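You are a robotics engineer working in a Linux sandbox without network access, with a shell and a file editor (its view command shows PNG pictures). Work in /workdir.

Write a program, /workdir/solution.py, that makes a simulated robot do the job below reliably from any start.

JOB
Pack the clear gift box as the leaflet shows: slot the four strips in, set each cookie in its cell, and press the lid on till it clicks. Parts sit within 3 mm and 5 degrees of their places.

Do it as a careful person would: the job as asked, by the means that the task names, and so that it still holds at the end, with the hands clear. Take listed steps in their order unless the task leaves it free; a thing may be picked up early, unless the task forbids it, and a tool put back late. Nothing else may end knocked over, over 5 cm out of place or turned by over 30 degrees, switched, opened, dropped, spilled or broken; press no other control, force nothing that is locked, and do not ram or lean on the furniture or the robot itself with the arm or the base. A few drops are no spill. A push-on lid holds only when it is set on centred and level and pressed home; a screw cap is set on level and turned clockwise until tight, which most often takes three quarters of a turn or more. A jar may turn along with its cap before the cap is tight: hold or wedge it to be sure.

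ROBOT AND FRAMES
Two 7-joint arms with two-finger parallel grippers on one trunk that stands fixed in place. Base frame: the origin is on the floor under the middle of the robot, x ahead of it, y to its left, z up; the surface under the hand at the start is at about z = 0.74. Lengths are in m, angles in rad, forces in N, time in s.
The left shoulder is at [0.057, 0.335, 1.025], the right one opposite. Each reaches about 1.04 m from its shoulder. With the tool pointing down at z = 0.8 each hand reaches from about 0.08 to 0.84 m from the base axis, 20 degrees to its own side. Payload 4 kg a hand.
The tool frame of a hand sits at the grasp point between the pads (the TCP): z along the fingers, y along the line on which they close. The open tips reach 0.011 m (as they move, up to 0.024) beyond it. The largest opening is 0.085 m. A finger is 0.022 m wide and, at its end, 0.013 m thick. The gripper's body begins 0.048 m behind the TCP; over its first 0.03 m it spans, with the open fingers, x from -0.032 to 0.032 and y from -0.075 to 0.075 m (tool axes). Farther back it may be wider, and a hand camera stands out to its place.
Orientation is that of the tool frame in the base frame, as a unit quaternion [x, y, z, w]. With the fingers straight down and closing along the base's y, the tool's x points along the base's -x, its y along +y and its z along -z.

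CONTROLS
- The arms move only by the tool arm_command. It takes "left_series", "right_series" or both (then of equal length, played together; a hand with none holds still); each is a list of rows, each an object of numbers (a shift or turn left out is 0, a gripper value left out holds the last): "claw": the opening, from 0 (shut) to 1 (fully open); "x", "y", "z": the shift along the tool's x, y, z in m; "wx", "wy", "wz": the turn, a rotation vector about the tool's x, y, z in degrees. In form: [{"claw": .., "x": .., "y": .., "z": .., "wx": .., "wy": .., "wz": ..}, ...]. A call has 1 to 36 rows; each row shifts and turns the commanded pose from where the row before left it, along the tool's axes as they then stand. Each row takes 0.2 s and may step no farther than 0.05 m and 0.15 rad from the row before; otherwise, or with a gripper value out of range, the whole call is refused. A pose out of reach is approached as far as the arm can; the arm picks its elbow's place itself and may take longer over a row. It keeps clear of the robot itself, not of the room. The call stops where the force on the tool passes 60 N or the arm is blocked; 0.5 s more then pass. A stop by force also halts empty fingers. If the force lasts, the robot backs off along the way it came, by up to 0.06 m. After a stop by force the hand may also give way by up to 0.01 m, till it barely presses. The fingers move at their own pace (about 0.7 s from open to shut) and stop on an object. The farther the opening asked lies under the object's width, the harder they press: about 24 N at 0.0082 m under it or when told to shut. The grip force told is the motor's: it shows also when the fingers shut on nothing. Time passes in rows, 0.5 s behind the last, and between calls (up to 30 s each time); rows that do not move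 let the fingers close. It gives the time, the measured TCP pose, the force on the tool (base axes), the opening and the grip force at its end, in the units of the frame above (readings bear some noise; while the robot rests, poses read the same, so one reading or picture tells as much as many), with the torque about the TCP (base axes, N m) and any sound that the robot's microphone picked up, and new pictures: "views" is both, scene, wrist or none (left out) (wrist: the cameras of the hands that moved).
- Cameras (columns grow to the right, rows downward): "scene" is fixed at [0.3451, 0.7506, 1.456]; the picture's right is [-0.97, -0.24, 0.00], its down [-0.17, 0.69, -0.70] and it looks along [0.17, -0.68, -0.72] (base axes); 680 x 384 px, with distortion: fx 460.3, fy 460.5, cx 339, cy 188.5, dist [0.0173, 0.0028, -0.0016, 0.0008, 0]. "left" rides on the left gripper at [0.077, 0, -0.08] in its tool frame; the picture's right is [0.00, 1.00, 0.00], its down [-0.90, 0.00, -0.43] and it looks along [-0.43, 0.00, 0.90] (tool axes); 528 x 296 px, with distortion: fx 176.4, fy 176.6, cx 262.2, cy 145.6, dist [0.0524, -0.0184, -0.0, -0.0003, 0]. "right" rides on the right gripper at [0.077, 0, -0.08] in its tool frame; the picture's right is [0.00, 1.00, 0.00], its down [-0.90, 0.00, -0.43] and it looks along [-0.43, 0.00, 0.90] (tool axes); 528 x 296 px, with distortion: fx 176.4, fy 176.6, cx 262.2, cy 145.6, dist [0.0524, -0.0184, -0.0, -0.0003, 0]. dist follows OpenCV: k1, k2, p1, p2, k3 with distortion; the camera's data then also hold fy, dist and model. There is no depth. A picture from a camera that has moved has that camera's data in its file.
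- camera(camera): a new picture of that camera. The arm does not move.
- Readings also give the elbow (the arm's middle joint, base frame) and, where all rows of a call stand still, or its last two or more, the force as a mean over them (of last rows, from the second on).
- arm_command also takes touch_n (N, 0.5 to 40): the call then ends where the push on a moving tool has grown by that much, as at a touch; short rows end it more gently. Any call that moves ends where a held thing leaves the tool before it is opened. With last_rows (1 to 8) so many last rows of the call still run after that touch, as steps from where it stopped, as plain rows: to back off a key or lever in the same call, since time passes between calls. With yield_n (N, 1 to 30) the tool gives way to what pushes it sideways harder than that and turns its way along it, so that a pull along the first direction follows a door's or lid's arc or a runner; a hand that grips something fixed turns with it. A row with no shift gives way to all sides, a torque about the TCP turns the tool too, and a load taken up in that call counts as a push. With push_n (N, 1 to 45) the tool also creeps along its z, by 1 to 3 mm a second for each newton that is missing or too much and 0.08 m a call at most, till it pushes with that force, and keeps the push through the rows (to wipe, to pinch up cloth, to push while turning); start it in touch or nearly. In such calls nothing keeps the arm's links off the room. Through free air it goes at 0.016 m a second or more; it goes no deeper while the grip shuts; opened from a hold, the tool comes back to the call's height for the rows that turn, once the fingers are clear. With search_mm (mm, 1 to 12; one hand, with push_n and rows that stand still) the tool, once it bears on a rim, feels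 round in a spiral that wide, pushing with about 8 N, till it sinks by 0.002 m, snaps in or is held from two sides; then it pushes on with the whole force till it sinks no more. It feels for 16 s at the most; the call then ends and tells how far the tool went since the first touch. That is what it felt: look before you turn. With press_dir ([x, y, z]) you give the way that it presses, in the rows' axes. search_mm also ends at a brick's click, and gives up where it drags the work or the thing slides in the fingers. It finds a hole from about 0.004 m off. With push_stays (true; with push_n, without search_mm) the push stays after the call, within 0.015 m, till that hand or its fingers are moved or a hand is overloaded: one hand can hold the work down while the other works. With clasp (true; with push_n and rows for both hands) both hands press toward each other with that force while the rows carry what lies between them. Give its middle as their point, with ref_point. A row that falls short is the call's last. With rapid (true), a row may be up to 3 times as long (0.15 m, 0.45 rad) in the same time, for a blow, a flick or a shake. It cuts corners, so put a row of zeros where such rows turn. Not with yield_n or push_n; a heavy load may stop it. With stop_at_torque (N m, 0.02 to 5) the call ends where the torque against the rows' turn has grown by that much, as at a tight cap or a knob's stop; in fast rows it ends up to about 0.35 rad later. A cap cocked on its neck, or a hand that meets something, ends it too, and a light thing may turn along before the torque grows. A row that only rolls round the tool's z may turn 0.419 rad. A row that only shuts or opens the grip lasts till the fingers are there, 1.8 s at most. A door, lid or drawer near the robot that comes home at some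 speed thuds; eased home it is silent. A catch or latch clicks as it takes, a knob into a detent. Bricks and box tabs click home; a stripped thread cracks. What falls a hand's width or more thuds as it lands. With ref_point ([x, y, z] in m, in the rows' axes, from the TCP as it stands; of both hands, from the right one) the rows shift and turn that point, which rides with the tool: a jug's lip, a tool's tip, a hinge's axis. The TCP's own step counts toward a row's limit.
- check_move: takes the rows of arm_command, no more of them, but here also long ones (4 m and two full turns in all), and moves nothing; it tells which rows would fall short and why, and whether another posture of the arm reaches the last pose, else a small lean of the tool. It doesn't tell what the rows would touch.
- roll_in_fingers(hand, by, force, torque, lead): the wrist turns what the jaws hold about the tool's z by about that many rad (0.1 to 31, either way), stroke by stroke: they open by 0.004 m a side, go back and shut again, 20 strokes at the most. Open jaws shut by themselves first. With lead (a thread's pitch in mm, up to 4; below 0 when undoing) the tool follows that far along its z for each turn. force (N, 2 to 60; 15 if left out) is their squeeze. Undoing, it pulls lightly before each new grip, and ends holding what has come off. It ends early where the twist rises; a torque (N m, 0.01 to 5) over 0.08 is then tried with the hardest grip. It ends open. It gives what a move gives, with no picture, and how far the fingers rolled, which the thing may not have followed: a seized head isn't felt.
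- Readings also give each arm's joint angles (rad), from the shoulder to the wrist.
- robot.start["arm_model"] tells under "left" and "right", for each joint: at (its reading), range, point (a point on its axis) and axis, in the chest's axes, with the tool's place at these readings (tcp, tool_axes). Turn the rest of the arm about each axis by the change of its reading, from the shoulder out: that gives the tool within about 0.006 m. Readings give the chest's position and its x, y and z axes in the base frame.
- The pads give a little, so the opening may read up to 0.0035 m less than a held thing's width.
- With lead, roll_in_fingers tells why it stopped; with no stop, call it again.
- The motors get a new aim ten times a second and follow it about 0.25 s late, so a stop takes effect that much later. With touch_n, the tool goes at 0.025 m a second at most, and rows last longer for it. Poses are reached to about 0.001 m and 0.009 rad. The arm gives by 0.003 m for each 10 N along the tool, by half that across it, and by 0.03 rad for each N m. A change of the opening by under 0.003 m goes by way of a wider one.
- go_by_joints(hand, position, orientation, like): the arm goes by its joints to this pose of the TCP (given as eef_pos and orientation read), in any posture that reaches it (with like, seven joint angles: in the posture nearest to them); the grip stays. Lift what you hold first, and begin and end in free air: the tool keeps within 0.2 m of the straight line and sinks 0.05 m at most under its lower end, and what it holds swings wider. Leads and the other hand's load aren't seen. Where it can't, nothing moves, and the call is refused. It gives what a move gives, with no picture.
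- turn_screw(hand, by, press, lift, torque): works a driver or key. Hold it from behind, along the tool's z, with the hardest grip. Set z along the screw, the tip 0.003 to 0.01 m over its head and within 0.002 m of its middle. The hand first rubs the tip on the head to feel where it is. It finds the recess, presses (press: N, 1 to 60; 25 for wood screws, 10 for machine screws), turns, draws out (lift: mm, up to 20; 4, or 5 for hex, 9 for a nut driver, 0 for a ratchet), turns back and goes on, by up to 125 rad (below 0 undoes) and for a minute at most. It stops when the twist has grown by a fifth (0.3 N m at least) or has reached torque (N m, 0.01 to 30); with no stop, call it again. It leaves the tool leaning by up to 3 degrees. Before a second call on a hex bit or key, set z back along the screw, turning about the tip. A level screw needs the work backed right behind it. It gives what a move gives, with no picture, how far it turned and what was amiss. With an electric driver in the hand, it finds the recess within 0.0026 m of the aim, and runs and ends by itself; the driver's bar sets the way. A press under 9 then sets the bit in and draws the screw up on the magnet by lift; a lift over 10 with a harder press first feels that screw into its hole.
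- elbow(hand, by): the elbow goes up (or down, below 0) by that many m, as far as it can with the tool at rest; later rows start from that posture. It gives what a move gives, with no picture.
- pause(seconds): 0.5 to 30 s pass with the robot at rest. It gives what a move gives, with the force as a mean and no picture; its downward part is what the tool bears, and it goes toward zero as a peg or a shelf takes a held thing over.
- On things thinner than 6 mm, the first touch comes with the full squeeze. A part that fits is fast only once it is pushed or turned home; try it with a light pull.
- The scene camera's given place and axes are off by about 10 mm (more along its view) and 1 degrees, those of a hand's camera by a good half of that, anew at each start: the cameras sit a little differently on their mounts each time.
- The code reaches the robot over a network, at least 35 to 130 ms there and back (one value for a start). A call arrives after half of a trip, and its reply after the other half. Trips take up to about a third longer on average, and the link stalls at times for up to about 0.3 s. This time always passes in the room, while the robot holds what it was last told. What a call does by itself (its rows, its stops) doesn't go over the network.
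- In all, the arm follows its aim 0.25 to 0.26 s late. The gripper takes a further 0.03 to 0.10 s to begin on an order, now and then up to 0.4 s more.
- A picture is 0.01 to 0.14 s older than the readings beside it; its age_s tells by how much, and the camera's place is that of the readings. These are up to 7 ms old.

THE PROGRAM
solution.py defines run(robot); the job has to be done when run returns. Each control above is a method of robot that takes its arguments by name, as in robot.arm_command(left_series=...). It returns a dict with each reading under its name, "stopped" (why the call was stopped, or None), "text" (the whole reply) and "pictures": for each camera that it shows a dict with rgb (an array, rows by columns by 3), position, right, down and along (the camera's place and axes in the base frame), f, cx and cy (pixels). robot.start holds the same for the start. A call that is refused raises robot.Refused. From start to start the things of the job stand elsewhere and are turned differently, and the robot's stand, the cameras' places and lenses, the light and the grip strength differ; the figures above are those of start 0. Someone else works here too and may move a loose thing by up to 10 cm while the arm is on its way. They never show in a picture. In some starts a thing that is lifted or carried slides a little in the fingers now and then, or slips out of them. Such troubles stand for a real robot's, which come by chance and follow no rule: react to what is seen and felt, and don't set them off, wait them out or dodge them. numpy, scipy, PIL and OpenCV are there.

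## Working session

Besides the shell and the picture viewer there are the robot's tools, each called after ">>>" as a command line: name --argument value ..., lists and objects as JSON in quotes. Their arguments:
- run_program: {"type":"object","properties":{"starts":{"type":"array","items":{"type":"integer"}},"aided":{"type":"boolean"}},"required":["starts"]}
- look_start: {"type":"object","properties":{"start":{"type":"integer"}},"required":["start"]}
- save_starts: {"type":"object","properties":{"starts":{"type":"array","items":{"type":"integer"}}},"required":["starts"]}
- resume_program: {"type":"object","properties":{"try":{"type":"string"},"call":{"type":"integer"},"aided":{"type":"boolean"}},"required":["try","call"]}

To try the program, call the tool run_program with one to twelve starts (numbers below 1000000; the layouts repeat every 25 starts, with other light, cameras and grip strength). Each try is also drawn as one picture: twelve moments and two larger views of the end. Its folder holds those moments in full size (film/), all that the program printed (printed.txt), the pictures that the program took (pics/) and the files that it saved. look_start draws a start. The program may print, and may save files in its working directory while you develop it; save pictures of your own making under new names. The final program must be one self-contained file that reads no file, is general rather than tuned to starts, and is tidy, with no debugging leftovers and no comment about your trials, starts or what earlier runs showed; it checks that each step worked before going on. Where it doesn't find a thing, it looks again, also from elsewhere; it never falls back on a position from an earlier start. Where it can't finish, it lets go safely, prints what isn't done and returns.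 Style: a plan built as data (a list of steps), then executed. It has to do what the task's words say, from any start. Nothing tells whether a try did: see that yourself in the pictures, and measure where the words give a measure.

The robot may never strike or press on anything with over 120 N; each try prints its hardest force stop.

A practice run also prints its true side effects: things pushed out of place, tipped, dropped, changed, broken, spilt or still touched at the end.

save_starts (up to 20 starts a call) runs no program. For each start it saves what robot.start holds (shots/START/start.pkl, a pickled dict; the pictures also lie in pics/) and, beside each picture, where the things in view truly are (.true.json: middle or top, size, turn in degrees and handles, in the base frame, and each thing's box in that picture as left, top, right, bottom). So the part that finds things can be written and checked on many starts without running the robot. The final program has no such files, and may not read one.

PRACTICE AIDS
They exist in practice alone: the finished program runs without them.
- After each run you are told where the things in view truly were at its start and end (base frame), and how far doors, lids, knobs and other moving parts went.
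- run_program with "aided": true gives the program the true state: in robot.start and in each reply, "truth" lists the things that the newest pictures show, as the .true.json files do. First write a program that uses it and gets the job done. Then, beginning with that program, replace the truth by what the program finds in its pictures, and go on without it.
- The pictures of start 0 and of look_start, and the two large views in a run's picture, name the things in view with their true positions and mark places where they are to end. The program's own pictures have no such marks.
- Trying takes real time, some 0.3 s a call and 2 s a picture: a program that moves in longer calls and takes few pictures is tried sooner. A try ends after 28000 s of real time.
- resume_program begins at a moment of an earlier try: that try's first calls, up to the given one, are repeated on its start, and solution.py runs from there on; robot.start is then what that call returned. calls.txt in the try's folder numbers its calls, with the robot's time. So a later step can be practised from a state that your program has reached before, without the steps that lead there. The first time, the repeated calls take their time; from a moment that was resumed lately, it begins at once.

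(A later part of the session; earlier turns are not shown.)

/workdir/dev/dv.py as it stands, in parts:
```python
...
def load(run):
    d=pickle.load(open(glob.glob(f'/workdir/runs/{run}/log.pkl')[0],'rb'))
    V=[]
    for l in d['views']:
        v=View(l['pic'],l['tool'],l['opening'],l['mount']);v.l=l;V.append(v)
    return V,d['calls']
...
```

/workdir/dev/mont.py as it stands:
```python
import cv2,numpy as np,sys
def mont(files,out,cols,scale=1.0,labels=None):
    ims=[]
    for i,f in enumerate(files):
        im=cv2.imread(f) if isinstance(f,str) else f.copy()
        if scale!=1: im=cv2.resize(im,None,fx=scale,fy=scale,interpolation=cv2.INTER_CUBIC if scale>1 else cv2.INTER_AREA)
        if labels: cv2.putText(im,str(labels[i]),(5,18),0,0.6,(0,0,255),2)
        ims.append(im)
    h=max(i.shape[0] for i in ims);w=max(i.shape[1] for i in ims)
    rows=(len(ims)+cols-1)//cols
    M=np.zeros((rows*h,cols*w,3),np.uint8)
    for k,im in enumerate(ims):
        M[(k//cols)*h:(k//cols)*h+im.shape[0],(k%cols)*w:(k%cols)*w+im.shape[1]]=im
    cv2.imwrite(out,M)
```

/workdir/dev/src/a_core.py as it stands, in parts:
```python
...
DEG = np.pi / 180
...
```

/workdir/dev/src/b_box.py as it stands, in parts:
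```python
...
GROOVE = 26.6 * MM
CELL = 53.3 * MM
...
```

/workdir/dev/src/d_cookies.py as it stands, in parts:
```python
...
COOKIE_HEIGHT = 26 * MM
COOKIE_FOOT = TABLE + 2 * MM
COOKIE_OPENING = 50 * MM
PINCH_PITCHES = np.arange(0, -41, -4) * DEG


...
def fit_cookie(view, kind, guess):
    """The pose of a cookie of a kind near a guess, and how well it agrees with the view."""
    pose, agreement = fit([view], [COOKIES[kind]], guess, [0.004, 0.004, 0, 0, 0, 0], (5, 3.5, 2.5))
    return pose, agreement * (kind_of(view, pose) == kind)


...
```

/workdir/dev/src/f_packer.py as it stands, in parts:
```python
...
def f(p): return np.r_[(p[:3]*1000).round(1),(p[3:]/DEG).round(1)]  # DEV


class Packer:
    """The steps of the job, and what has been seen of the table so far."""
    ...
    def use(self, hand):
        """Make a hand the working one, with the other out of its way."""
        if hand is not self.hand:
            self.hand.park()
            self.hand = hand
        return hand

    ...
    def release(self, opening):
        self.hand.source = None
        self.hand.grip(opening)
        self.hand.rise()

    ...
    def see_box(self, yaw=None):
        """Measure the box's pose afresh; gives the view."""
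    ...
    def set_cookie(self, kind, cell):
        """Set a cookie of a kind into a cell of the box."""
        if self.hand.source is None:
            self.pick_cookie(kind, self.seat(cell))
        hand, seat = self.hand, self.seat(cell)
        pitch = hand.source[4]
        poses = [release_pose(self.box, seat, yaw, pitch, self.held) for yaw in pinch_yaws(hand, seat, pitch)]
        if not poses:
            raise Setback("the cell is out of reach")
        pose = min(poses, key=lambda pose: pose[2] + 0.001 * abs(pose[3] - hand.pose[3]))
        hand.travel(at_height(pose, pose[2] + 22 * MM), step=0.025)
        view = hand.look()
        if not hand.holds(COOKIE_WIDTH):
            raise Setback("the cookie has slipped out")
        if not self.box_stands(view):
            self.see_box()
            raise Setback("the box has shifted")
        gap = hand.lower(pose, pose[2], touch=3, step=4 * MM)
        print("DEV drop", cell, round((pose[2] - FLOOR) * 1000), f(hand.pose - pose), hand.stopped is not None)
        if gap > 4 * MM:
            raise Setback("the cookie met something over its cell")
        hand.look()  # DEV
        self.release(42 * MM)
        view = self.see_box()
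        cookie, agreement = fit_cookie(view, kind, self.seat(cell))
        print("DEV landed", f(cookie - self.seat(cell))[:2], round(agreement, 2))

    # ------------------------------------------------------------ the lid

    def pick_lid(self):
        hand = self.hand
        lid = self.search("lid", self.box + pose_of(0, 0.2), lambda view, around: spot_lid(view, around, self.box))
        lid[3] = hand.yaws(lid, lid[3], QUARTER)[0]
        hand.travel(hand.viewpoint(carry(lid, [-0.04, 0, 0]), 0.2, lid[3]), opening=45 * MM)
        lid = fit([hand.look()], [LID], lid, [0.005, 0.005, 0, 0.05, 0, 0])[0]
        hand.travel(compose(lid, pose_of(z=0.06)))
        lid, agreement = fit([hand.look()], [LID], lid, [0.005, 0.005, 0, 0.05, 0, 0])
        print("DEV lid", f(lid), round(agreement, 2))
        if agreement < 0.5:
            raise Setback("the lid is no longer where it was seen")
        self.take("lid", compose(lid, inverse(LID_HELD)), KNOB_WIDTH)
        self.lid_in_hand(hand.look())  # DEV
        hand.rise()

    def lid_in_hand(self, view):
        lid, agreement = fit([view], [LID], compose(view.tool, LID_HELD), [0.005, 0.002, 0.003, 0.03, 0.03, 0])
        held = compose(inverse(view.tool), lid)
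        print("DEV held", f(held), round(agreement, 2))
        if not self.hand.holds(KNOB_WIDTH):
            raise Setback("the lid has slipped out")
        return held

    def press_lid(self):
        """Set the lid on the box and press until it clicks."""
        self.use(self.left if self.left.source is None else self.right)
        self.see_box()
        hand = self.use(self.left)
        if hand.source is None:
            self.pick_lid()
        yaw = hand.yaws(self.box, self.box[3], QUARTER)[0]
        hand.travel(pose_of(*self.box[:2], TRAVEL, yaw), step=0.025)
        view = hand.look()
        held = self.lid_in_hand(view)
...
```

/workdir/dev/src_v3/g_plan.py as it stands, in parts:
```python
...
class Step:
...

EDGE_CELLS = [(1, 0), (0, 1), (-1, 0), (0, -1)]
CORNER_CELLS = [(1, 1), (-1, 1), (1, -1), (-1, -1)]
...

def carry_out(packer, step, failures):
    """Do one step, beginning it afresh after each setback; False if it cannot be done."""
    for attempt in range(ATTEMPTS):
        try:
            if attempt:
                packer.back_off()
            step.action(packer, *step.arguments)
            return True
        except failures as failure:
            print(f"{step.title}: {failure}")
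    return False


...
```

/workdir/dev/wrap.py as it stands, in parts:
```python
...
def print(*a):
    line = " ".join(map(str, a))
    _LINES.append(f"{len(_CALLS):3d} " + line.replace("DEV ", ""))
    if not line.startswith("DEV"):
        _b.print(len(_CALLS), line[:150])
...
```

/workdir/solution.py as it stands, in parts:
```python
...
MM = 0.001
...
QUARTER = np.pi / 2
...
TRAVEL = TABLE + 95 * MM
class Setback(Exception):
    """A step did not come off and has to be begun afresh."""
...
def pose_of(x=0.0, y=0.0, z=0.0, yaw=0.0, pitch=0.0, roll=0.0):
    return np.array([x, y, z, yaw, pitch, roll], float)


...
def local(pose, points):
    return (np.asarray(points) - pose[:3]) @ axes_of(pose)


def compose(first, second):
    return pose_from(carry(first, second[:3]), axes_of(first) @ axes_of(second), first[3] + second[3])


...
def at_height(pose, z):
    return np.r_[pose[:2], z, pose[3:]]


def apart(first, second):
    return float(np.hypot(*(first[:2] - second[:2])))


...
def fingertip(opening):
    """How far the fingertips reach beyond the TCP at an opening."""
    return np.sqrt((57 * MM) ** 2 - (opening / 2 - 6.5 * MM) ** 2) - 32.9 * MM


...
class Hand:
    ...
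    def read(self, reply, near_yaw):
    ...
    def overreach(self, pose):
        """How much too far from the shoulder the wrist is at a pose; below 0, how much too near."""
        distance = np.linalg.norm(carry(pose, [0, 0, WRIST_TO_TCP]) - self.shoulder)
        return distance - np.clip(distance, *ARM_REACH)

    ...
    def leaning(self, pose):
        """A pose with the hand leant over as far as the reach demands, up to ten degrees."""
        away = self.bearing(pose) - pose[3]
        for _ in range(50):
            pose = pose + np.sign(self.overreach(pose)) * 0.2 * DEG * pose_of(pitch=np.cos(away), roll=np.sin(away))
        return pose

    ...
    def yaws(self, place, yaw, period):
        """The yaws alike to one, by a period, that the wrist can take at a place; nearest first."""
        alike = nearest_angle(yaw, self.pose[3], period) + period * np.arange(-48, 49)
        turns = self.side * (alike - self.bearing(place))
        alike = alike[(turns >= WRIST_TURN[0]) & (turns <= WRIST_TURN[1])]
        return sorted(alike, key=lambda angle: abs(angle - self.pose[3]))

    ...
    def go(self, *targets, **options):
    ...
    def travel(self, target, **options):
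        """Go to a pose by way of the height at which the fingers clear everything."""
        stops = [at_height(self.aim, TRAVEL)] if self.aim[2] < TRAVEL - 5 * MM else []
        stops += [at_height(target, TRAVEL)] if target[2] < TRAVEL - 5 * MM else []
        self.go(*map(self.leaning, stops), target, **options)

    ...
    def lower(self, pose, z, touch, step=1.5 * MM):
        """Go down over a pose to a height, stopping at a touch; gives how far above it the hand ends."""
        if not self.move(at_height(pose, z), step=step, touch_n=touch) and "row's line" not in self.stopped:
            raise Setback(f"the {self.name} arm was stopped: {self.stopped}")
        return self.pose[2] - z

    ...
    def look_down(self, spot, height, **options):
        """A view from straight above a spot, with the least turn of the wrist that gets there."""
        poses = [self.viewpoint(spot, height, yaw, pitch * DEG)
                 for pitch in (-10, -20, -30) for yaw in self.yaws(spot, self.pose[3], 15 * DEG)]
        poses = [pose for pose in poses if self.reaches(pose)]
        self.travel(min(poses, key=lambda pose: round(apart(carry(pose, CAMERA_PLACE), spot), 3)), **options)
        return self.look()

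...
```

```bash
cd /workdir/dev; python3 - <<'EOF'
p='src/f_packer.py'; s=open(p).read()
s=s.replace('''        self.release(42 * MM)
        view = self.see_box()
        cookie, agreement = fit_cookie(view, kind, self.seat(cell))
        print("DEV landed", f(cookie - self.seat(cell))[:2], round(agreement, 2))
''','''        self.release(42 * MM)

    def measure_cookie(self, view, kind, cell):
        """The pose of the cookie in a cell, from a view of the box or else from right over the cell."""
        for height in (0.2, 0.17, 0.23, None):
            cookie, agreement = fit_cookie(view, kind, fit_cookie(view, kind, self.seat(cell))[0])
            print("DEV landed", cell, f(cookie - self.seat(cell))[:2], round(agreement, 2))
            if agreement > 0.6:
                return cookie
            if height:
                view = self.hand.look_down(self.seat(cell), height)
        raise Setback(f"no upright {kind} cookie shows in its cell")

    def slide_cookie(self, cookie, seat):
        """Lay the fingertips on a cookie's dome and slide it to the middle of its cell."""
        way = np.r_[seat[:2] - cookie[:2], np.zeros(4)]
        start = compose(seat, pose_of(*np.clip(local(seat, cookie[:3])[:2], -2.5 * MM, 2.5 * MM),
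                                      COOKIE_HEIGHT + fingertip(SLIDE_OPENING)))
        hand = self.use(min((self.hand, self.left, self.right), key=lambda h: abs(h.overreach(at_height(start, TRAVEL)))))
        start[3] = hand.yaws(start, np.arctan2(way[1], way[0]) + QUARTER, np.pi)[0]
        hand.travel(hand.leaning(at_height(start, start[2] + 12 * MM)), opening=SLIDE_OPENING)
        start = hand.leaning(start)
        gap = hand.lower(start, start[2] - 4 * MM, touch=2, step=MM) - 4 * MM
        print("DEV slide", f(way)[:2], round(gap * 1000, 1), hand.stopped is not None)
        if hand.stopped and gap < 4 * MM:
            pressed = hand.aim - pose_of(z=0.8 * MM)
            hand.go(pressed, pressed + way, step=MM)
        hand.go(hand.aim + pose_of(z=6 * MM), step=2 * MM)

    def centre_cookies(self, *cells):
        """See that the cookies in some cells sit in the middle of them, and slide those that do not."""
        for _ in range(2 + len(cells)):
            view = self.see_box()
            cookies = [(self.measure_cookie(view, kind, cell), self.seat(cell)) for kind, cell in cells]
            astray = [pair for pair in cookies if apart(*pair) > (1.7 if len(cells) == 1 else 2.1) * MM]
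            if not astray:
                return
            for cookie, seat in astray:
                self.slide_cookie(cookie, seat)
        raise Setback("a cookie does not stay in the middle of its cell")
''')
open(p,'w').write(s)
p='src/d_cookies.py'; s=open(p).read()
s=s.replace('''COOKIE_OPENING = 50 * MM
''','''COOKIE_OPENING = 50 * MM
SLIDE_OPENING = 12 * MM
''')
s=s.rstrip('\n')+'\n\n\n'
open(p,'w').write(s)
p='src/g_plan.py'; s=open(p).read()
a=s.index('EDGE_CELLS = '); b=s.index('def carry_out')
s=s[:a]+'''STRIPS = [("near strip, notches up", True, QUARTER, 1), ("far strip, notches up", True, QUARTER, -1),
          ("left strip, notches down", False, 0.0, 1), ("right strip, notches down", False, 0.0, -1)]
CELLS = [("white", (0, 0)),
         *(("yellow", cell) for cell in ((1, 0), (0, 1), (-1, 0), (0, -1))),
         *(("brown", cell) for cell in ((1, 1), (-1, 1), (1, -1), (-1, -1)))]
ATTEMPTS = 5

PLAN = [
    Step("bring the arms into posture", Packer.take_postures),
    *(Step(f"measure the {name} camera on the box", Packer.calibrate, (name,)) for name in ("right", "left")),
    *(Step(f"slot in the {name}", Packer.slot_strip, tuple(place)) for name, *place in STRIPS),
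    *(step for kind, cell in CELLS for step in (
        Step(f"set a {kind} cookie in cell {cell}", Packer.set_cookie, (kind, cell)),
        Step(f"centre the cookie in cell {cell}", Packer.centre_cookies, ((kind, cell),)))),
    Step("check all cookies", Packer.centre_cookies, tuple(CELLS)),
    Step("press the lid on", Packer.press_lid),
]


'''+s[b:]
open(p,'w').write(s)
EOF
cat src/*.py wrap.py > ../solution.py; python3 -c "import ast;ast.parse(open('/workdir/solution.py').read())"
```

```text
(no output)
```

>>> run_program --starts '[25,26,27,29,32,33,34,35,36,37]' --aided true

```text
start 25: the program ran to its end; ended at 723 s after 322 calls; force stops 0; side effects: none; picture: runs/022_start25/film.png
truly, at the start (base frame, m): clear gift box middle [0.453, 0.119, 0.758], turned -87.0 degrees; red divider strip middle [0.632, 0.225, 0.76], turned -72.0 degrees; red divider strip middle [0.664, 0.235, 0.76], turned -72.0 degrees; red divider strip middle [0.695, 0.245, 0.76], turned -72.0 degrees; red divider strip middle [0.727, 0.255, 0.76], turned -72.0 degrees; white sugar cookie middle [0.371, -0.147, 0.753], turned -7.0 degrees; yellow pineapple cookie middle [0.556, -0.184, 0.753], turned 94.0 degrees; yellow pineapple cookie middle [0.568, -0.008, 0.757], turned -157.0 degrees; yellow pineapple cookie middle [0.686, 0.074, 0.753], turned -41.0 degrees; yellow pineapple cookie middle [0.622, 0.092, 0.753], turned 75.0 degrees; brown cocoa cookie middle [0.447, -0.039, 0.757], turned 90.0 degrees; brown cocoa cookie middle [0.435, -0.188, 0.753], turned -86.0 degrees; brown cocoa cookie middle [0.692, -0.021, 0.757], turned 144.0 degrees; brown cocoa cookie middle [0.78, -0.119, 0.753], turned -171.0 degrees; clear square lid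 middle [0.495, 0.342, 0.76], turned 2.0 degrees; blue grooved ring middle [0.533, -0.281, 0.765], turned -90.0 degrees
truly, at the end (base frame, m): clear gift box middle [0.453, 0.119, 0.758], turned -86.0 degrees; red divider strip middle [0.427, 0.117, 0.756], turned -86.0 degrees; red divider strip middle [0.48, 0.121, 0.756], turned -86.0 degrees; red divider strip middle [0.452, 0.145, 0.756], turned 4.0 degrees; red divider strip middle [0.455, 0.093, 0.756], turned 4.0 degrees; white sugar cookie middle [0.453, 0.12, 0.757], turned -5.0 degrees; yellow pineapple cookie middle [0.399, 0.116, 0.757], turned 113.0 degrees; yellow pineapple cookie middle [0.506, 0.123, 0.757], turned -153.0 degrees; yellow pineapple cookie middle [0.449, 0.172, 0.757], turned 0.0 degrees; yellow pineapple cookie middle [0.457, 0.065, 0.757], turned 126.0 degrees; brown cocoa cookie middle [0.503, 0.175, 0.757], turned 86.0 degrees; brown cocoa cookie middle [0.51, 0.07, 0.757], turned -92.0 degrees; brown cocoa cookie middle [0.396, 0.167, 0.757], turned 138.0 degrees; brown cocoa cookie middle [0.404, 0.064, 0.757], turned -174.0 degrees; clear square lid middle [0.453, 0.119, 0.787], turned 4.0 degrees; green dotted ring middle [0.447, -0.453, 0.765], turned -90.0 degrees
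91 slot in the left strip, notches down: the strip sticks
322 The box is packed and shut.

start 26: the program ran to its end; ended at 622 s after 304 calls; force stops 0; side effects: none; picture: runs/022_start26/film.png
truly, at the start (base frame, m): clear gift box middle [0.358, -0.011, 0.758], turned -90.0 degrees; red divider strip middle [0.521, 0.102, 0.76], turned -76.0 degrees; red divider strip middle [0.553, 0.11, 0.76], turned -76.0 degrees; red divider strip middle [0.585, 0.118, 0.76], turned -76.0 degrees; red divider strip middle [0.617, 0.127, 0.76], turned -76.0 degrees; white sugar cookie middle [0.499, -0.011, 0.753], turned 19.0 degrees; yellow pineapple cookie middle [0.565, -0.187, 0.757], turned -25.0 degrees; yellow pineapple cookie middle [0.381, -0.21, 0.757], turned 165.0 degrees; yellow pineapple cookie middle [0.329, -0.327, 0.753], turned -138.0 degrees; yellow pineapple cookie middle [0.452, -0.181, 0.757], turned -130.0 degrees; brown cocoa cookie middle [0.264, -0.259, 0.753], turned 110.0 degrees; brown cocoa cookie middle [0.725, -0.28, 0.753], turned -175.0 degrees; brown cocoa cookie middle [0.512, -0.331, 0.753], turned 151.0 degrees; brown cocoa cookie middle [0.636, -0.327, 0.753], turned -167.0 degrees; clear square lid middle [0.361, 0.188, 0.76], turned -96.0 degrees; wooden strip rack middle [0.569, 0.114, 0.749], turned -76.0 degrees
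truly, at the end (base frame, m): clear gift box middle [0.359, -0.011, 0.758], turned -89.0 degrees; red divider strip middle [0.333, -0.011, 0.756], turned -89.0 degrees; red divider strip middle [0.386, -0.011, 0.756], turned -89.0 degrees; red divider strip middle [0.359, 0.016, 0.756], turned 1.0 degrees; red divider strip middle [0.359, -0.038, 0.756], turned 1.0 degrees; white sugar cookie middle [0.359, -0.011, 0.757], turned 17.0 degrees; yellow pineapple cookie middle [0.306, -0.011, 0.757], turned 18.0 degrees; yellow pineapple cookie middle [0.359, 0.042, 0.757], turned 105.0 degrees; yellow pineapple cookie middle [0.361, -0.062, 0.757], turned -114.0 degrees; yellow pineapple cookie middle [0.413, -0.01, 0.757], turned -76.0 degrees; brown cocoa cookie middle [0.411, 0.043, 0.757], turned 111.0 degrees; brown cocoa cookie middle [0.306, -0.064, 0.757], turned -173.0 degrees; brown cocoa cookie middle [0.306, 0.042, 0.757], turned 156.0 degrees; brown cocoa cookie middle [0.414, -0.062, 0.757], turned -169.0 degrees; clear square lid middle [0.359, -0.011, 0.787], turned -89.0 degrees; yellow fluted disc middle [0.347, -0.431, 0.761], turned -90.0 degrees
304 The box is packed and shut.

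start 27: the program ran to its end; ended at 578 s after 284 calls; force stops 0; side effects: none; picture: runs/022_start27/film.png
truly, at the start (base frame, m): clear gift box middle [0.426, 0.082, 0.758], turned -98.0 degrees; red divider strip middle [0.557, 0.163, 0.76], turned -98.0 degrees; red divider strip middle [0.59, 0.158, 0.76], turned -98.0 degrees; red divider strip middle [0.623, 0.154, 0.76], turned -98.0 degrees; red divider strip middle [0.655, 0.15, 0.76], turned -98.0 degrees; white sugar cookie middle [0.494, -0.134, 0.757], turned -116.0 degrees; yellow pineapple cookie middle [0.553, 0.038, 0.753], turned -177.0 degrees; yellow pineapple cookie middle [0.372, -0.233, 0.753], turned 81.0 degrees; yellow pineapple cookie middle [0.768, -0.18, 0.753], turned -115.0 degrees; yellow pineapple cookie middle [0.549, -0.234, 0.753], turned -146.0 degrees; brown cocoa cookie middle [0.368, -0.091, 0.757], turned 46.0 degrees; brown cocoa cookie middle [0.415, -0.153, 0.757], turned 81.0 degrees; brown cocoa cookie middle [0.635, -0.249, 0.753], turned -65.0 degrees; brown cocoa cookie middle [0.651, 0.015, 0.753], turned -39.0 degrees; clear square lid middle [0.419, 0.302, 0.76], turned 5.0 degrees; blue grooved ring middle [0.483, -0.331, 0.765], turned -90.0 degrees
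truly, at the end (base frame, m): clear gift box middle [0.425, 0.082, 0.758], turned -98.0 degrees; red divider strip middle [0.399, 0.086, 0.756], turned -98.0 degrees; red divider strip middle [0.451, 0.079, 0.756], turned -98.0 degrees; red divider strip middle [0.429, 0.108, 0.756], turned -8.0 degrees; red divider strip middle [0.422, 0.056, 0.756], turned -8.0 degrees; white sugar cookie middle [0.426, 0.082, 0.757], turned -121.0 degrees; yellow pineapple cookie middle [0.477, 0.075, 0.757], turned 155.0 degrees; yellow pineapple cookie middle [0.433, 0.135, 0.757], turned 91.0 degrees; yellow pineapple cookie middle [0.418, 0.03, 0.757], turned -111.0 degrees; yellow pineapple cookie middle [0.372, 0.09, 0.757], turned -133.0 degrees; brown cocoa cookie middle [0.379, 0.143, 0.757], turned 52.0 degrees; brown cocoa cookie middle [0.47, 0.023, 0.757], turned 76.0 degrees; brown cocoa cookie middle [0.365, 0.037, 0.757], turned -58.0 degrees; brown cocoa cookie middle [0.485, 0.127, 0.757], turned -37.0 degrees; clear square lid middle [0.425, 0.082, 0.787], turned -8.0 degrees; green dotted ring middle [0.397, -0.503, 0.765], turned -90.0 degrees
284 The box is packed and shut.

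start 29: the program ran to its end; ended at 682 s after 331 calls; force stops 0; side effects: none; picture: runs/022_start29/film.png
truly, at the start (base frame, m): clear gift box middle [0.373, 0.056, 0.758], turned -113.0 degrees; red divider strip middle [0.528, 0.182, 0.76], turned -108.0 degrees; red divider strip middle [0.56, 0.172, 0.76], turned -108.0 degrees; red divider strip middle [0.591, 0.162, 0.76], turned -108.0 degrees; red divider strip middle [0.623, 0.152, 0.76], turned -108.0 degrees; white sugar cookie middle [0.262, -0.09, 0.753], turned -108.0 degrees; yellow pineapple cookie middle [0.548, -0.202, 0.757], turned 31.0 degrees; yellow pineapple cookie middle [0.462, -0.18, 0.757], turned 98.0 degrees; yellow pineapple cookie middle [0.725, -0.189, 0.753], turned 96.0 degrees; yellow pineapple cookie middle [0.577, 0.019, 0.753], turned 135.0 degrees; brown cocoa cookie middle [0.395, -0.122, 0.757], turned 66.0 degrees; brown cocoa cookie middle [0.346, -0.273, 0.753], turned 109.0 degrees; brown cocoa cookie middle [0.65, -0.012, 0.753], turned 125.0 degrees; brown cocoa cookie middle [0.437, -0.272, 0.753], turned -68.0 degrees; clear square lid middle [0.38, 0.274, 0.76], turned 175.0 degrees; wooden strip rack middle [0.575, 0.167, 0.749], turned -108.0 degrees
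truly, at the end (base frame, m): clear gift box middle [0.373, 0.054, 0.758], turned -113.0 degrees; red divider strip middle [0.349, 0.065, 0.756], turned -113.0 degrees; red divider strip middle [0.398, 0.044, 0.756], turned -113.0 degrees; red divider strip middle [0.384, 0.079, 0.756], turned -23.0 degrees; red divider strip middle [0.363, 0.03, 0.756], turned -23.0 degrees; white sugar cookie middle [0.374, 0.055, 0.757], turned -111.0 degrees; yellow pineapple cookie middle [0.324, 0.075, 0.757], turned 19.0 degrees; yellow pineapple cookie middle [0.394, 0.104, 0.757], turned 67.0 degrees; yellow pineapple cookie middle [0.352, 0.005, 0.757], turned 173.0 degrees; yellow pineapple cookie middle [0.422, 0.034, 0.757], turned 114.0 degrees; brown cocoa cookie middle [0.443, 0.083, 0.757], turned 64.0 degrees; brown cocoa cookie middle [0.303, 0.027, 0.757], turned 115.0 degrees; brown cocoa cookie middle [0.346, 0.125, 0.757], turned 123.0 degrees; brown cocoa cookie middle [0.402, -0.015, 0.757], turned -65.0 degrees; clear square lid middle [0.373, 0.054, 0.787], turned 157.0 degrees; yellow fluted disc middle [0.347, -0.467, 0.761], turned -90.0 degrees
41 measure the left camera on the box: no box was found
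109 slot in the left strip, notches down: the left arm was stopped: stopped in row 8 (left hand): the held thing left the tool; the commanded pose is now 
331 The box is packed and shut.

start 32: the program ran to its end; ended at 648 s after 335 calls; force stops 0; side effects: none; picture: runs/022_start32/film.png
truly, at the start (base frame, m): clear gift box middle [0.482, 0.073, 0.758], turned -4.0 degrees; red divider strip middle [0.616, 0.188, 0.76], turned -92.0 degrees; red divider strip middle [0.649, 0.187, 0.76], turned -92.0 degrees; red divider strip middle [0.682, 0.185, 0.76], turned -92.0 degrees; red divider strip middle [0.715, 0.184, 0.76], turned -92.0 degrees; white sugar cookie middle [0.66, -0.305, 0.753], turned -69.0 degrees; yellow pineapple cookie middle [0.395, -0.257, 0.753], turned 90.0 degrees; yellow pineapple cookie middle [0.61, -0.023, 0.753], turned 151.0 degrees; yellow pineapple cookie middle [0.416, -0.111, 0.757], turned 172.0 degrees; yellow pineapple cookie middle [0.707, -0.045, 0.753], turned -79.0 degrees; brown cocoa cookie middle [0.531, -0.296, 0.753], turned 105.0 degrees; brown cocoa cookie middle [0.464, -0.303, 0.753], turned -178.0 degrees; brown cocoa cookie middle [0.498, -0.127, 0.757], turned 121.0 degrees; brown cocoa cookie middle [0.762, -0.023, 0.753], turned 98.0 degrees; clear square lid middle [0.495, 0.29, 0.76], turned -90.0 degrees; blue grooved ring middle [0.533, -0.381, 0.765], turned -90.0 degrees
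truly, at the end (base frame, m): clear gift box middle [0.485, 0.072, 0.758], turned -4.0 degrees; red divider strip middle [0.459, 0.074, 0.756], turned -94.0 degrees; red divider strip middle [0.512, 0.07, 0.756], turned -94.0 degrees; red divider strip middle [0.487, 0.099, 0.756], turned -4.0 degrees; red divider strip middle [0.484, 0.045, 0.756], turned -4.0 degrees; white sugar cookie middle [0.486, 0.074, 0.757], turned -75.0 degrees; yellow pineapple cookie middle [0.482, 0.019, 0.757], turned 116.0 degrees; yellow pineapple cookie middle [0.539, 0.067, 0.757], turned -149.0 degrees; yellow pineapple cookie middle [0.489, 0.125, 0.757], turned 87.0 degrees; yellow pineapple cookie middle [0.432, 0.076, 0.757], turned -122.0 degrees; brown cocoa cookie middle [0.535, 0.016, 0.757], turned 98.0 degrees; brown cocoa cookie middle [0.428, 0.022, 0.757], turned -173.0 degrees; brown cocoa cookie middle [0.543, 0.121, 0.757], turned 113.0 degrees; brown cocoa cookie middle [0.435, 0.13, 0.757], turned 105.0 degrees; clear square lid middle [0.495, 0.29, 0.76], turned -90.0 degrees; cocoa dough round middle [0.438, 0.514, 0.758], turned -90.0 degrees
102 slot in the right strip, notches down: the left arm was stopped: stopped in row 8 (left hand): the held thing left the tool; the commanded pose is now
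298 check all cookies: no upright white cookie shows in its cell
307 check all cookies: no upright white cookie shows in its cell
316 check all cookies: no upright white cookie shows in its cell
325 check all cookies: no upright white cookie shows in its cell
334 check all cookies: no upright white cookie shows in its cell
335 Not done: check all cookies; press the lid on

start 33: the program ran to its end; ended at 420 s after 163 calls; force stops 0; side effects: none; picture: runs/022_start33/film.png
truly, at the start (base frame, m): clear gift box middle [0.372, 0.076, 0.758], turned -98.0 degrees; red divider strip middle [0.55, 0.126, 0.76], turned -86.0 degrees; red divider strip middle [0.583, 0.129, 0.76], turned -86.0 degrees; red divider strip middle [0.616, 0.131, 0.76], turned -86.0 degrees; red divider strip middle [0.649, 0.133, 0.76], turned -86.0 degrees; white sugar cookie middle [0.522, -0.122, 0.757], turned -113.0 degrees; yellow pineapple cookie middle [0.439, -0.279, 0.753], turned 162.0 degrees; yellow pineapple cookie middle [0.35, -0.199, 0.757], turned -153.0 degrees; yellow pineapple cookie middle [0.607, -0.292, 0.753], turned -99.0 degrees; yellow pineapple cookie middle [0.677, -0.163, 0.753], turned 137.0 degrees; brown cocoa cookie middle [0.271, -0.208, 0.753], turned 107.0 degrees; brown cocoa cookie middle [0.524, -0.289, 0.753], turned 119.0 degrees; brown cocoa cookie middle [0.317, -0.276, 0.753], turned -6.0 degrees; brown cocoa cookie middle [0.519, -0.018, 0.753], turned 80.0 degrees; clear square lid middle [0.416, 0.31, 0.76], turned 10.0 degrees; blue grooved ring middle [0.433, -0.381, 0.765], turned -90.0 degrees
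truly, at the end (base frame, m): 
118 set a white cookie in cell (0, 0): no white cookie was found
129 set a white cookie in cell (0, 0): no white cookie was found
140 set a white cookie in cell (0, 0): no white cookie was found
151 set a white cookie in cell (0, 0): no white cookie was found
162 set a white cookie in cell (0, 0): no white cookie was found
163 Not done: set a white cookie in cell (0, 0); centre the cookie in cell (0, 0); set a yellow cookie in cell (1, 0); centre the cookie in cell (1, 0); s

start 34: the program ran to its end; ended at 571 s after 214 calls; force stops 0; side effects: none; picture: runs/022_start34/film.png
truly, at the start (base frame, m): clear gift box middle [0.5, 0.151, 0.758], turned -98.0 degrees; red divider strip middle [0.661, 0.252, 0.76], turned -79.0 degrees; red divider strip middle [0.694, 0.258, 0.76], turned -79.0 degrees; red divider strip middle [0.726, 0.264, 0.76], turned -79.0 degrees; red divider strip middle [0.758, 0.27, 0.76], turned -79.0 degrees; white sugar cookie middle [0.629, -0.086, 0.757], turned 8.0 degrees; yellow pineapple cookie middle [0.58, -0.172, 0.753], turned -129.0 degrees; yellow pineapple cookie middle [0.684, -0.163, 0.753], turned -53.0 degrees; yellow pineapple cookie middle [0.62, -0.028, 0.757], turned -55.0 degrees; yellow pineapple cookie middle [0.768, -0.217, 0.753], turned -51.0 degrees; brown cocoa cookie middle [0.648, 0.098, 0.753], turned 8.0 degrees; brown cocoa cookie middle [0.456, -0.189, 0.753], turned 71.0 degrees; brown cocoa cookie middle [0.512, -0.066, 0.757], turned 174.0 degrees; brown cocoa cookie middle [0.747, 0.069, 0.753], turned -72.0 degrees; clear square lid middle [0.545, 0.442, 0.76], turned -91.0 degrees; yellow fluted disc middle [0.497, -0.281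, 0.761], turned -90.0 degrees
truly, at the end (base frame, m): 
131 set a white cookie in cell (0, 0): no white cookie was found
150 set a white cookie in cell (0, 0): no white cookie was found
171 set a white cookie in cell (0, 0): no white cookie was found
192 set a white cookie in cell (0, 0): no white cookie was found
213 set a white cookie in cell (0, 0): no white cookie was found
214 Not done: set a white cookie in cell (0, 0); centre the cookie in cell (0, 0); set a yellow cookie in cell (1, 0); centre the cookie in cell (1, 0); s

start 35: the program ran to its end; ended at 640 s after 316 calls; force stops 0; side effects: none; picture: runs/022_start35/film.png
truly, at the start (base frame, m): clear gift box middle [0.469, 0.145, 0.758], turned 169.0 degrees; red divider strip middle [0.647, 0.21, 0.76], turned -82.0 degrees; red divider strip middle [0.679, 0.215, 0.76], turned -82.0 degrees; red divider strip middle [0.712, 0.219, 0.76], turned -82.0 degrees; red divider strip middle [0.745, 0.224, 0.76], turned -82.0 degrees; white sugar cookie middle [0.631, 0.063, 0.753], turned 63.0 degrees; yellow pineapple cookie middle [0.371, -0.046, 0.753], turned -52.0 degrees; yellow pineapple cookie middle [0.475, -0.071, 0.757], turned 96.0 degrees; yellow pineapple cookie middle [0.433, -0.184, 0.753], turned 121.0 degrees; yellow pineapple cookie middle [0.681, -0.028, 0.757], turned 25.0 degrees; brown cocoa cookie middle [0.748, -0.173, 0.753], turned 120.0 degrees; brown cocoa cookie middle [0.526, -0.169, 0.753], turned 112.0 degrees; brown cocoa cookie middle [0.554, -0.061, 0.757], turned -141.0 degrees; brown cocoa cookie middle [0.676, -0.189, 0.753], turned 29.0 degrees; clear square lid middle [0.464, 0.364, 0.76], turned 81.0 degrees; long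 cookie tray middle [0.558, -0.057, 0.744], turned -90.0 degrees
truly, at the end (base frame, m): clear gift box middle [0.471, 0.145, 0.758], turned 167.0 degrees; red divider strip middle [0.445, 0.151, 0.756], turned -103.0 degrees; red divider strip middle [0.497, 0.139, 0.756], turned -102.0 degrees; red divider strip middle [0.477, 0.171, 0.756], turned -13.0 degrees; red divider strip middle [0.466, 0.119, 0.756], turned -13.0 degrees; white sugar cookie middle [0.472, 0.145, 0.757], turned 65.0 degrees; yellow pineapple cookie middle [0.483, 0.198, 0.757], turned 8.0 degrees; yellow pineapple cookie middle [0.523, 0.134, 0.757], turned 98.0 degrees; yellow pineapple cookie middle [0.459, 0.093, 0.757], turned 82.0 degrees; yellow pineapple cookie middle [0.418, 0.156, 0.757], turned 47.0 degrees; brown cocoa cookie middle [0.407, 0.104, 0.757], turned 125.0 degrees; brown cocoa cookie middle [0.431, 0.209, 0.757], turned 114.0 degrees; brown cocoa cookie middle [0.535, 0.185, 0.757], turned -143.0 degrees; brown cocoa cookie middle [0.511, 0.081, 0.757], turned 32.0 degrees; clear square lid middle [0.471, 0.145, 0.787], turned 77.0 degrees; green dotted ring middle [0.447, -0.453, 0.765], turned -90.0 degrees
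22 measure the right camera on the box: the views of the box disagree
316 The box is packed and shut.

start 36: the program ran to its end; ended at 784 s after 344 calls; force stops 0; side effects: none; picture: runs/022_start36/film.png
truly, at the start (base frame, m): clear gift box middle [0.502, 0.184, 0.758], turned -6.0 degrees; red divider strip middle [0.684, 0.332, 0.76], turned -98.0 degrees; red divider strip middle [0.716, 0.327, 0.76], turned -98.0 degrees; red divider strip middle [0.749, 0.322, 0.76], turned -98.0 degrees; red divider strip middle [0.782, 0.318, 0.76], turned -98.0 degrees; white sugar cookie middle [0.573, -0.13, 0.753], turned 160.0 degrees; yellow pineapple cookie middle [0.593, 0.029, 0.757], turned 145.0 degrees; yellow pineapple cookie middle [0.753, 0.023, 0.757], turned 77.0 degrees; yellow pineapple cookie middle [0.824, -0.102, 0.753], turned -50.0 degrees; yellow pineapple cookie middle [0.663, 0.042, 0.757], turned 27.0 degrees; brown cocoa cookie middle [0.66, -0.159, 0.753], turned -93.0 degrees; brown cocoa cookie middle [0.757, -0.151, 0.753], turned 155.0 degrees; brown cocoa cookie middle [0.732, 0.154, 0.753], turned 142.0 degrees; brown cocoa cookie middle [0.792, 0.091, 0.753], turned -90.0 degrees; clear square lid middle [0.526, 0.402, 0.76], turned -77.0 degrees; green dotted ring middle [0.497, -0.403, 0.765], turned -90.0 degrees
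truly, at the end (base frame, m): clear gift box middle [0.502, 0.184, 0.758], turned -6.0 degrees; red divider strip middle [0.529, 0.18, 0.756], turned -96.0 degrees; red divider strip middle [0.476, 0.186, 0.756], turned -96.0 degrees; red divider strip middle [0.505, 0.21, 0.756], turned 174.0 degrees; red divider strip middle [0.5, 0.157, 0.756], turned 174.0 degrees; white sugar cookie middle [0.502, 0.183, 0.757], turned 157.0 degrees; yellow pineapple cookie middle [0.555, 0.178, 0.757], turned -148.0 degrees; yellow pineapple cookie middle [0.449, 0.191, 0.757], turned 130.0 degrees; yellow pineapple cookie middle [0.496, 0.131, 0.757], turned -10.0 degrees; yellow pineapple cookie middle [0.508, 0.236, 0.757], turned 95.0 degrees; brown cocoa cookie middle [0.561, 0.23, 0.757], turned -103.0 degrees; brown cocoa cookie middle [0.455, 0.242, 0.757], turned 154.0 degrees; brown cocoa cookie middle [0.55, 0.124, 0.757], turned 145.0 degrees; brown cocoa cookie middle [0.443, 0.137, 0.757], turned -85.0 degrees; clear square lid middle [0.502, 0.184, 0.787], turned -96.0 degrees; green dotted ring middle [0.497, -0.403, 0.765], turned -90.0 degrees
344 The box is packed and shut.

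start 37: the program ran to its end; ended at 725 s after 342 calls; force stops 0; side effects: none; picture: runs/022_start37/film.png
truly, at the start (base frame, m): clear gift box middle [0.364, 0.137, 0.758], turned -91.0 degrees; red divider strip middle [0.503, 0.21, 0.76], turned -93.0 degrees; red divider strip middle [0.536, 0.208, 0.76], turned -93.0 degrees; red divider strip middle [0.569, 0.206, 0.76], turned -93.0 degrees; red divider strip middle [0.602, 0.205, 0.76], turned -93.0 degrees; white sugar cookie middle [0.578, 0.035, 0.753], turned 36.0 degrees; yellow pineapple cookie middle [0.277, -0.083, 0.753], turned -114.0 degrees; yellow pineapple cookie middle [0.463, -0.152, 0.753], turned -174.0 degrees; yellow pineapple cookie middle [0.364, -0.079, 0.757], turned -62.0 degrees; yellow pineapple cookie middle [0.501, 0.062, 0.753], turned -55.0 degrees; brown cocoa cookie middle [0.527, -0.195, 0.753], turned 105.0 degrees; brown cocoa cookie middle [0.519, -0.03, 0.757], turned -95.0 degrees; brown cocoa cookie middle [0.328, -0.017, 0.757], turned 121.0 degrees; brown cocoa cookie middle [0.56, 0.093, 0.753], turned 90.0 degrees; clear square lid middle [0.37, 0.409, 0.76], turned 167.0 degrees; long cookie tray middle [0.458, -0.057, 0.744], turned -90.0 degrees
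truly, at the end (base frame, m): clear gift box middle [0.366, 0.135, 0.758], turned -90.0 degrees; red divider strip middle [0.34, 0.135, 0.756], turned -91.0 degrees; red divider strip middle [0.393, 0.135, 0.756], turned -91.0 degrees; red divider strip middle [0.367, 0.161, 0.756], turned 180.0 degrees; red divider strip middle [0.365, 0.108, 0.756], turned 179.0 degrees; white sugar cookie middle [0.366, 0.136, 0.757], turned 40.0 degrees; yellow pineapple cookie middle [0.314, 0.136, 0.757], turned -113.0 degrees; yellow pineapple cookie middle [0.367, 0.081, 0.757], turned -170.0 degrees; yellow pineapple cookie middle [0.367, 0.188, 0.757], turned -26.0 degrees; yellow pineapple cookie middle [0.42, 0.134, 0.757], turned -66.0 degrees; brown cocoa cookie middle [0.419, 0.081, 0.757], turned 102.0 degrees; brown cocoa cookie middle [0.313, 0.189, 0.757], turned -95.0 degrees; brown cocoa cookie middle [0.42, 0.187, 0.757], turned 119.0 degrees; brown cocoa cookie middle [0.312, 0.082, 0.757], turned 81.0 degrees; clear square lid middle [0.366, 0.135, 0.787], turned 180.0 degrees; green dotted ring middle [0.347, -0.453, 0.765], turned -90.0 degrees
24 measure the right camera on the box: no box was found
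41 measure the right camera on the box: the views of the box disagree
342 The box is packed and shut.
```

```bash
cd /workdir/dev; cat > ev.py <<'EOF'
from dv import *
def errors(T):
    B=[t for t in T if 'gift box' in t['name']]
    if not B: return None
    box=pose_of(*B[0]['centre'],B[0]['yaw']*DEG); out={}
    for t in T:
        p=local(box,np.array(t['centre']))
        if abs(p[:2]).max()>0.085: continue
        if 'cookie' in t['name'] and 'tray' not in t['name']:
            out.setdefault('c',[]).append(round(np.linalg.norm(p[:2]-np.round(p[:2]/CELL)*CELL)*1000,1)); out.setdefault('tilt',[]).append(t['tilt'])
        if 'strip' in t['name']: out.setdefault('s',[]).append((round((abs(p[:2]).max()-GROOVE)*1000,1),round(p[2]*1000,1)))
        if 'lid' in t['name']: out['lid']=(p*1000).round(1).tolist(),t['tilt']
    out['tilt']=max(out.get('tilt',[0]))
    return out
if __name__=='__main__':
  for run in sys.argv[1:]:
    V,C=load(run)
    T=[r['truth'] for n,k,r in C if r.get('truth')]
    print(run,errors(T[-1]) if T else None)
EOF
python3 ev.py $(cd ../runs; ls -d 022_*) | sed 's/np.float64//g; s/[()]//g'
cd ../runs; grep -A8 -B8 "left the tool" 022_start29/dev.txt | cut -c1-200;  echo; grep -A8 -B6 "left the tool" 022_start32/dev.txt | cut -c1-200; echo;  grep -A10 -B4 "sticks" 022_start25/dev.txt | cut -c1-200
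```

```text
022_start25 {'s': [-0.5, -2.0, 0.5, -2.0, -0.6, -2.0, -0.5, -2.0], 'c': [1.0, 1.1, 0.3, 0.3, 0.9, 1.0, 0.5, 1.5, 1.9], 'tilt': 0, 'lid': [0.0, 0.0, 29.0], 0}
022_start26 {'s': [-0.6, -2.0, 0.4, -2.0, 0.4, -2.0, 0.4, -2.0], 'c': [0.0, 1.0, 1.0, 2.5, 0.7, 0.4, 1.4, 1.4, 1.6], 'tilt': 0, 'lid': [0.0, 0.0, 29.0], 0}
022_start27 {'s': [-0.3, -2.0, -0.4, -2.0, -0.3, -2.0, -0.4, -2.0], 'c': [1.0, 0.9, 0.6, 0.9, 0.6, 1.0, 1.3, 0.4, 0.4], 'tilt': 0, 'lid': [0.0, 0.0, 29.0], 0}
022_start29 {'s': [-0.2, -2.0, 0.3, -2.0, 0.7, -2.0, -0.6, -2.0], 'c': [1.4, 0.2, 1.0, 0.2, 0.8, 0.8, 1.2, 1.7, 1.2], 'tilt': 0, 'lid': [0.0, 0.0, 29.0], 0}
022_start32 {'s': [-0.5, -2.0, 0.5, -2.0, 0.5, -2.0, 0.4, -2.0], 'c': [2.2, 0.7, 1.5, 0.3, 0.3, 1.0, 0.6, 1.2, 1.2], 'tilt': 0}
022_start33 {'s': [0.7, -2.0, -0.4, -2.0, 0.6, -2.0, -0.4, -2.0], 'tilt': 0}
022_start34 {'s': [-0.3, -2.0, 0.7, -2.0, 0.7, -2.0, -0.4, -2.0], 'tilt': 0}
022_start35 {'s': [0.1, -2.0, 0.1, -2.0, 0.1, -2.0, -0.1, -2.0], 'c': [1.0, 1.1, 1.0, 0.1, 1.5, 1.1, 0.1, 0.1, 0.1], 'tilt': 0, 'lid': [0.0, 0.0, 29.0], 0}
022_start36 {'s': [0.7, -2.0, -0.5, -2.0, -0.4, -2.0, 0.5, -2.0], 'c': [1.0, 0.4, 1.4, 0.4, 1.1, 1.5, 0.7, 1.5, 0.6], 'tilt': 0, 'lid': [0.0, 0.0, 29.0], 0}
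022_start37 {'s': [-0.6, -2.0, 0.4, -2.0, -0.6, -2.0, 0.4, -2.0], 'c': [1.0, 1.6, 1.2, 1.0, 1.2, 0.8, 0.8, 1.5, 0.8], 'tilt': 0, 'lid': [0.0, 0.0, 29.0], 0}
 95 held [-0.   0.2 -9.  -0.  -0.   0. ] 0.96
 97 held [-0.1  0.1 -9.   0.  -0.   0. ] 0.91
 97 stands [-0.3 -0.1  0.1] 0.98
 99 entry [-0.5  0.2 26.8  0.   0.1 -0.1] False
100 home [ 0.1 -0.3  0.7 -0.1  0.1 -0.1] [0.  0.6 0.1]
102 done slot in the far strip, notches up
106 strip [589.7 162.1 772.   72.5  -0.    0. ] 0.99
108 take strip [-0.2 -0.1 -0.1 -0.1  0.1 -0.1] 0.0029 [ 0.8 -0.1 -0.2]
109 slot in the left strip, notches down: the left arm was stopped: stopped in row 8 (left hand): the held thing left the tool; the commanded pose is now the measured one
114 strip [588.7 162.3 772.   72.4  -0.    0. ] 0.99
116 take strip [ 0.1 -0.3  0.2 -0.2  0.2  0.1] 0.0027 [ 0.4 -0.4  0.1]
119 box [ 0.2 -0.2  0.   1.4] 0.99 0.99
119 held [ 0.6 -0.  -9.  -0.1 -0.  -0. ] 0.97
121 held [ 0.5  0.  -9.  -0.1  0.  -0. ] 1.0
121 stands [-0.2 -0.1  0. ] 0.93
123 entry [ 0.1  0.5 26.2 -0.  -0.1  0.1] False
124 home [ 0.5  0.2  0.4 -0.  -0.   0.1] [-1.   0.2  0.7]

 90 entry [ 0.6  0.1 30.9 -0.1  0.  -0.2] True
 92 entry [ 0.6 -0.2 27.2 -0.1  0.  -0.2] False
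 93 home [-0.2  0.3  0.  -0.1  0.1 -0.2] [ 0.  -0.6  0.7]
 95 done slot in the left strip, notches down
 99 strip [713.5 184.3 772.   87.2  -0.    0. ] 0.97
101 take strip [ 0.5  1.   1.   0.   0.2 -0.1] 0.0027 [0.3 0.2 0.4]
102 slot in the right strip, notches down: the left arm was stopped: stopped in row 8 (left hand): the held thing left the tool; the commanded pose is now the measured one
107 strip [713.1 183.1 772.   87.2  -0.    0. ] 0.97
109 take strip [ 0.1 -0.4  0.1  0.   0.1 -0.1] 0.0029 [ 1.  -0.9  0.2]
112 box [ 0.7  0.4  0.  -1.7] 0.97 0.99
112 held [ 0.5  0.2 -9.  -0.2 -0.   0. ] 0.98
114 held [ 0.4  0.3 -9.  -0.1 -0.  -0. ] 0.97
114 stands [-0.3  0.5  0. ] 0.98
116 entry [-0.5 -0.8 26.2 -0.  -0.2 -0.1] False
117 home [ 1.2 -1.7  0.2  0.1  0.1  0. ] [ 0.2 -0.2  0.3]

 88 held [ 0.3  0.3 -9.  -0.  -0.   0. ] 0.98
 88 stands [-0.2 -0.1  0.1] 0.9
 90 entry [ 0.   0.3 25.6 -0.  -0.1  0. ] False
 91 home [-0.1 -0.5  9.5 -0.  -0.1  0. ] [-0.7  0.7 -0.3]
 91 slot in the left strip, notches down: the strip sticks
 94 box [-0.1  0.1  0.   2.9] 0.98 0.99
 94 held [ 0.4  0.1 -9.  -0.3  0.   0. ] 0.95
 96 held [ 0.3  0.3 -9.  -0.1 -0.  -0. ] 0.9
 96 stands [-0.1 -0.3  0.1] 0.9
 98 entry [ 0.1  0.8 26.  -0.   0.2 -0. ] False
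 99 home [ 0.1 -0.5 -0.  -0.   0.   0.1] [-0.3 -0.8  0. ]
101 done slot in the left strip, notches down
105 strip [726.3 255.4 772.  107.8  -0.    0. ] 0.97
107 take strip [-0.1  0.4  1.  -0.2 -0.2 -0.1] 0.0028 [-0.4 -0.3  0.4]
110 box [-0.3  0.   0.   1.3] 0.99 0.98
```

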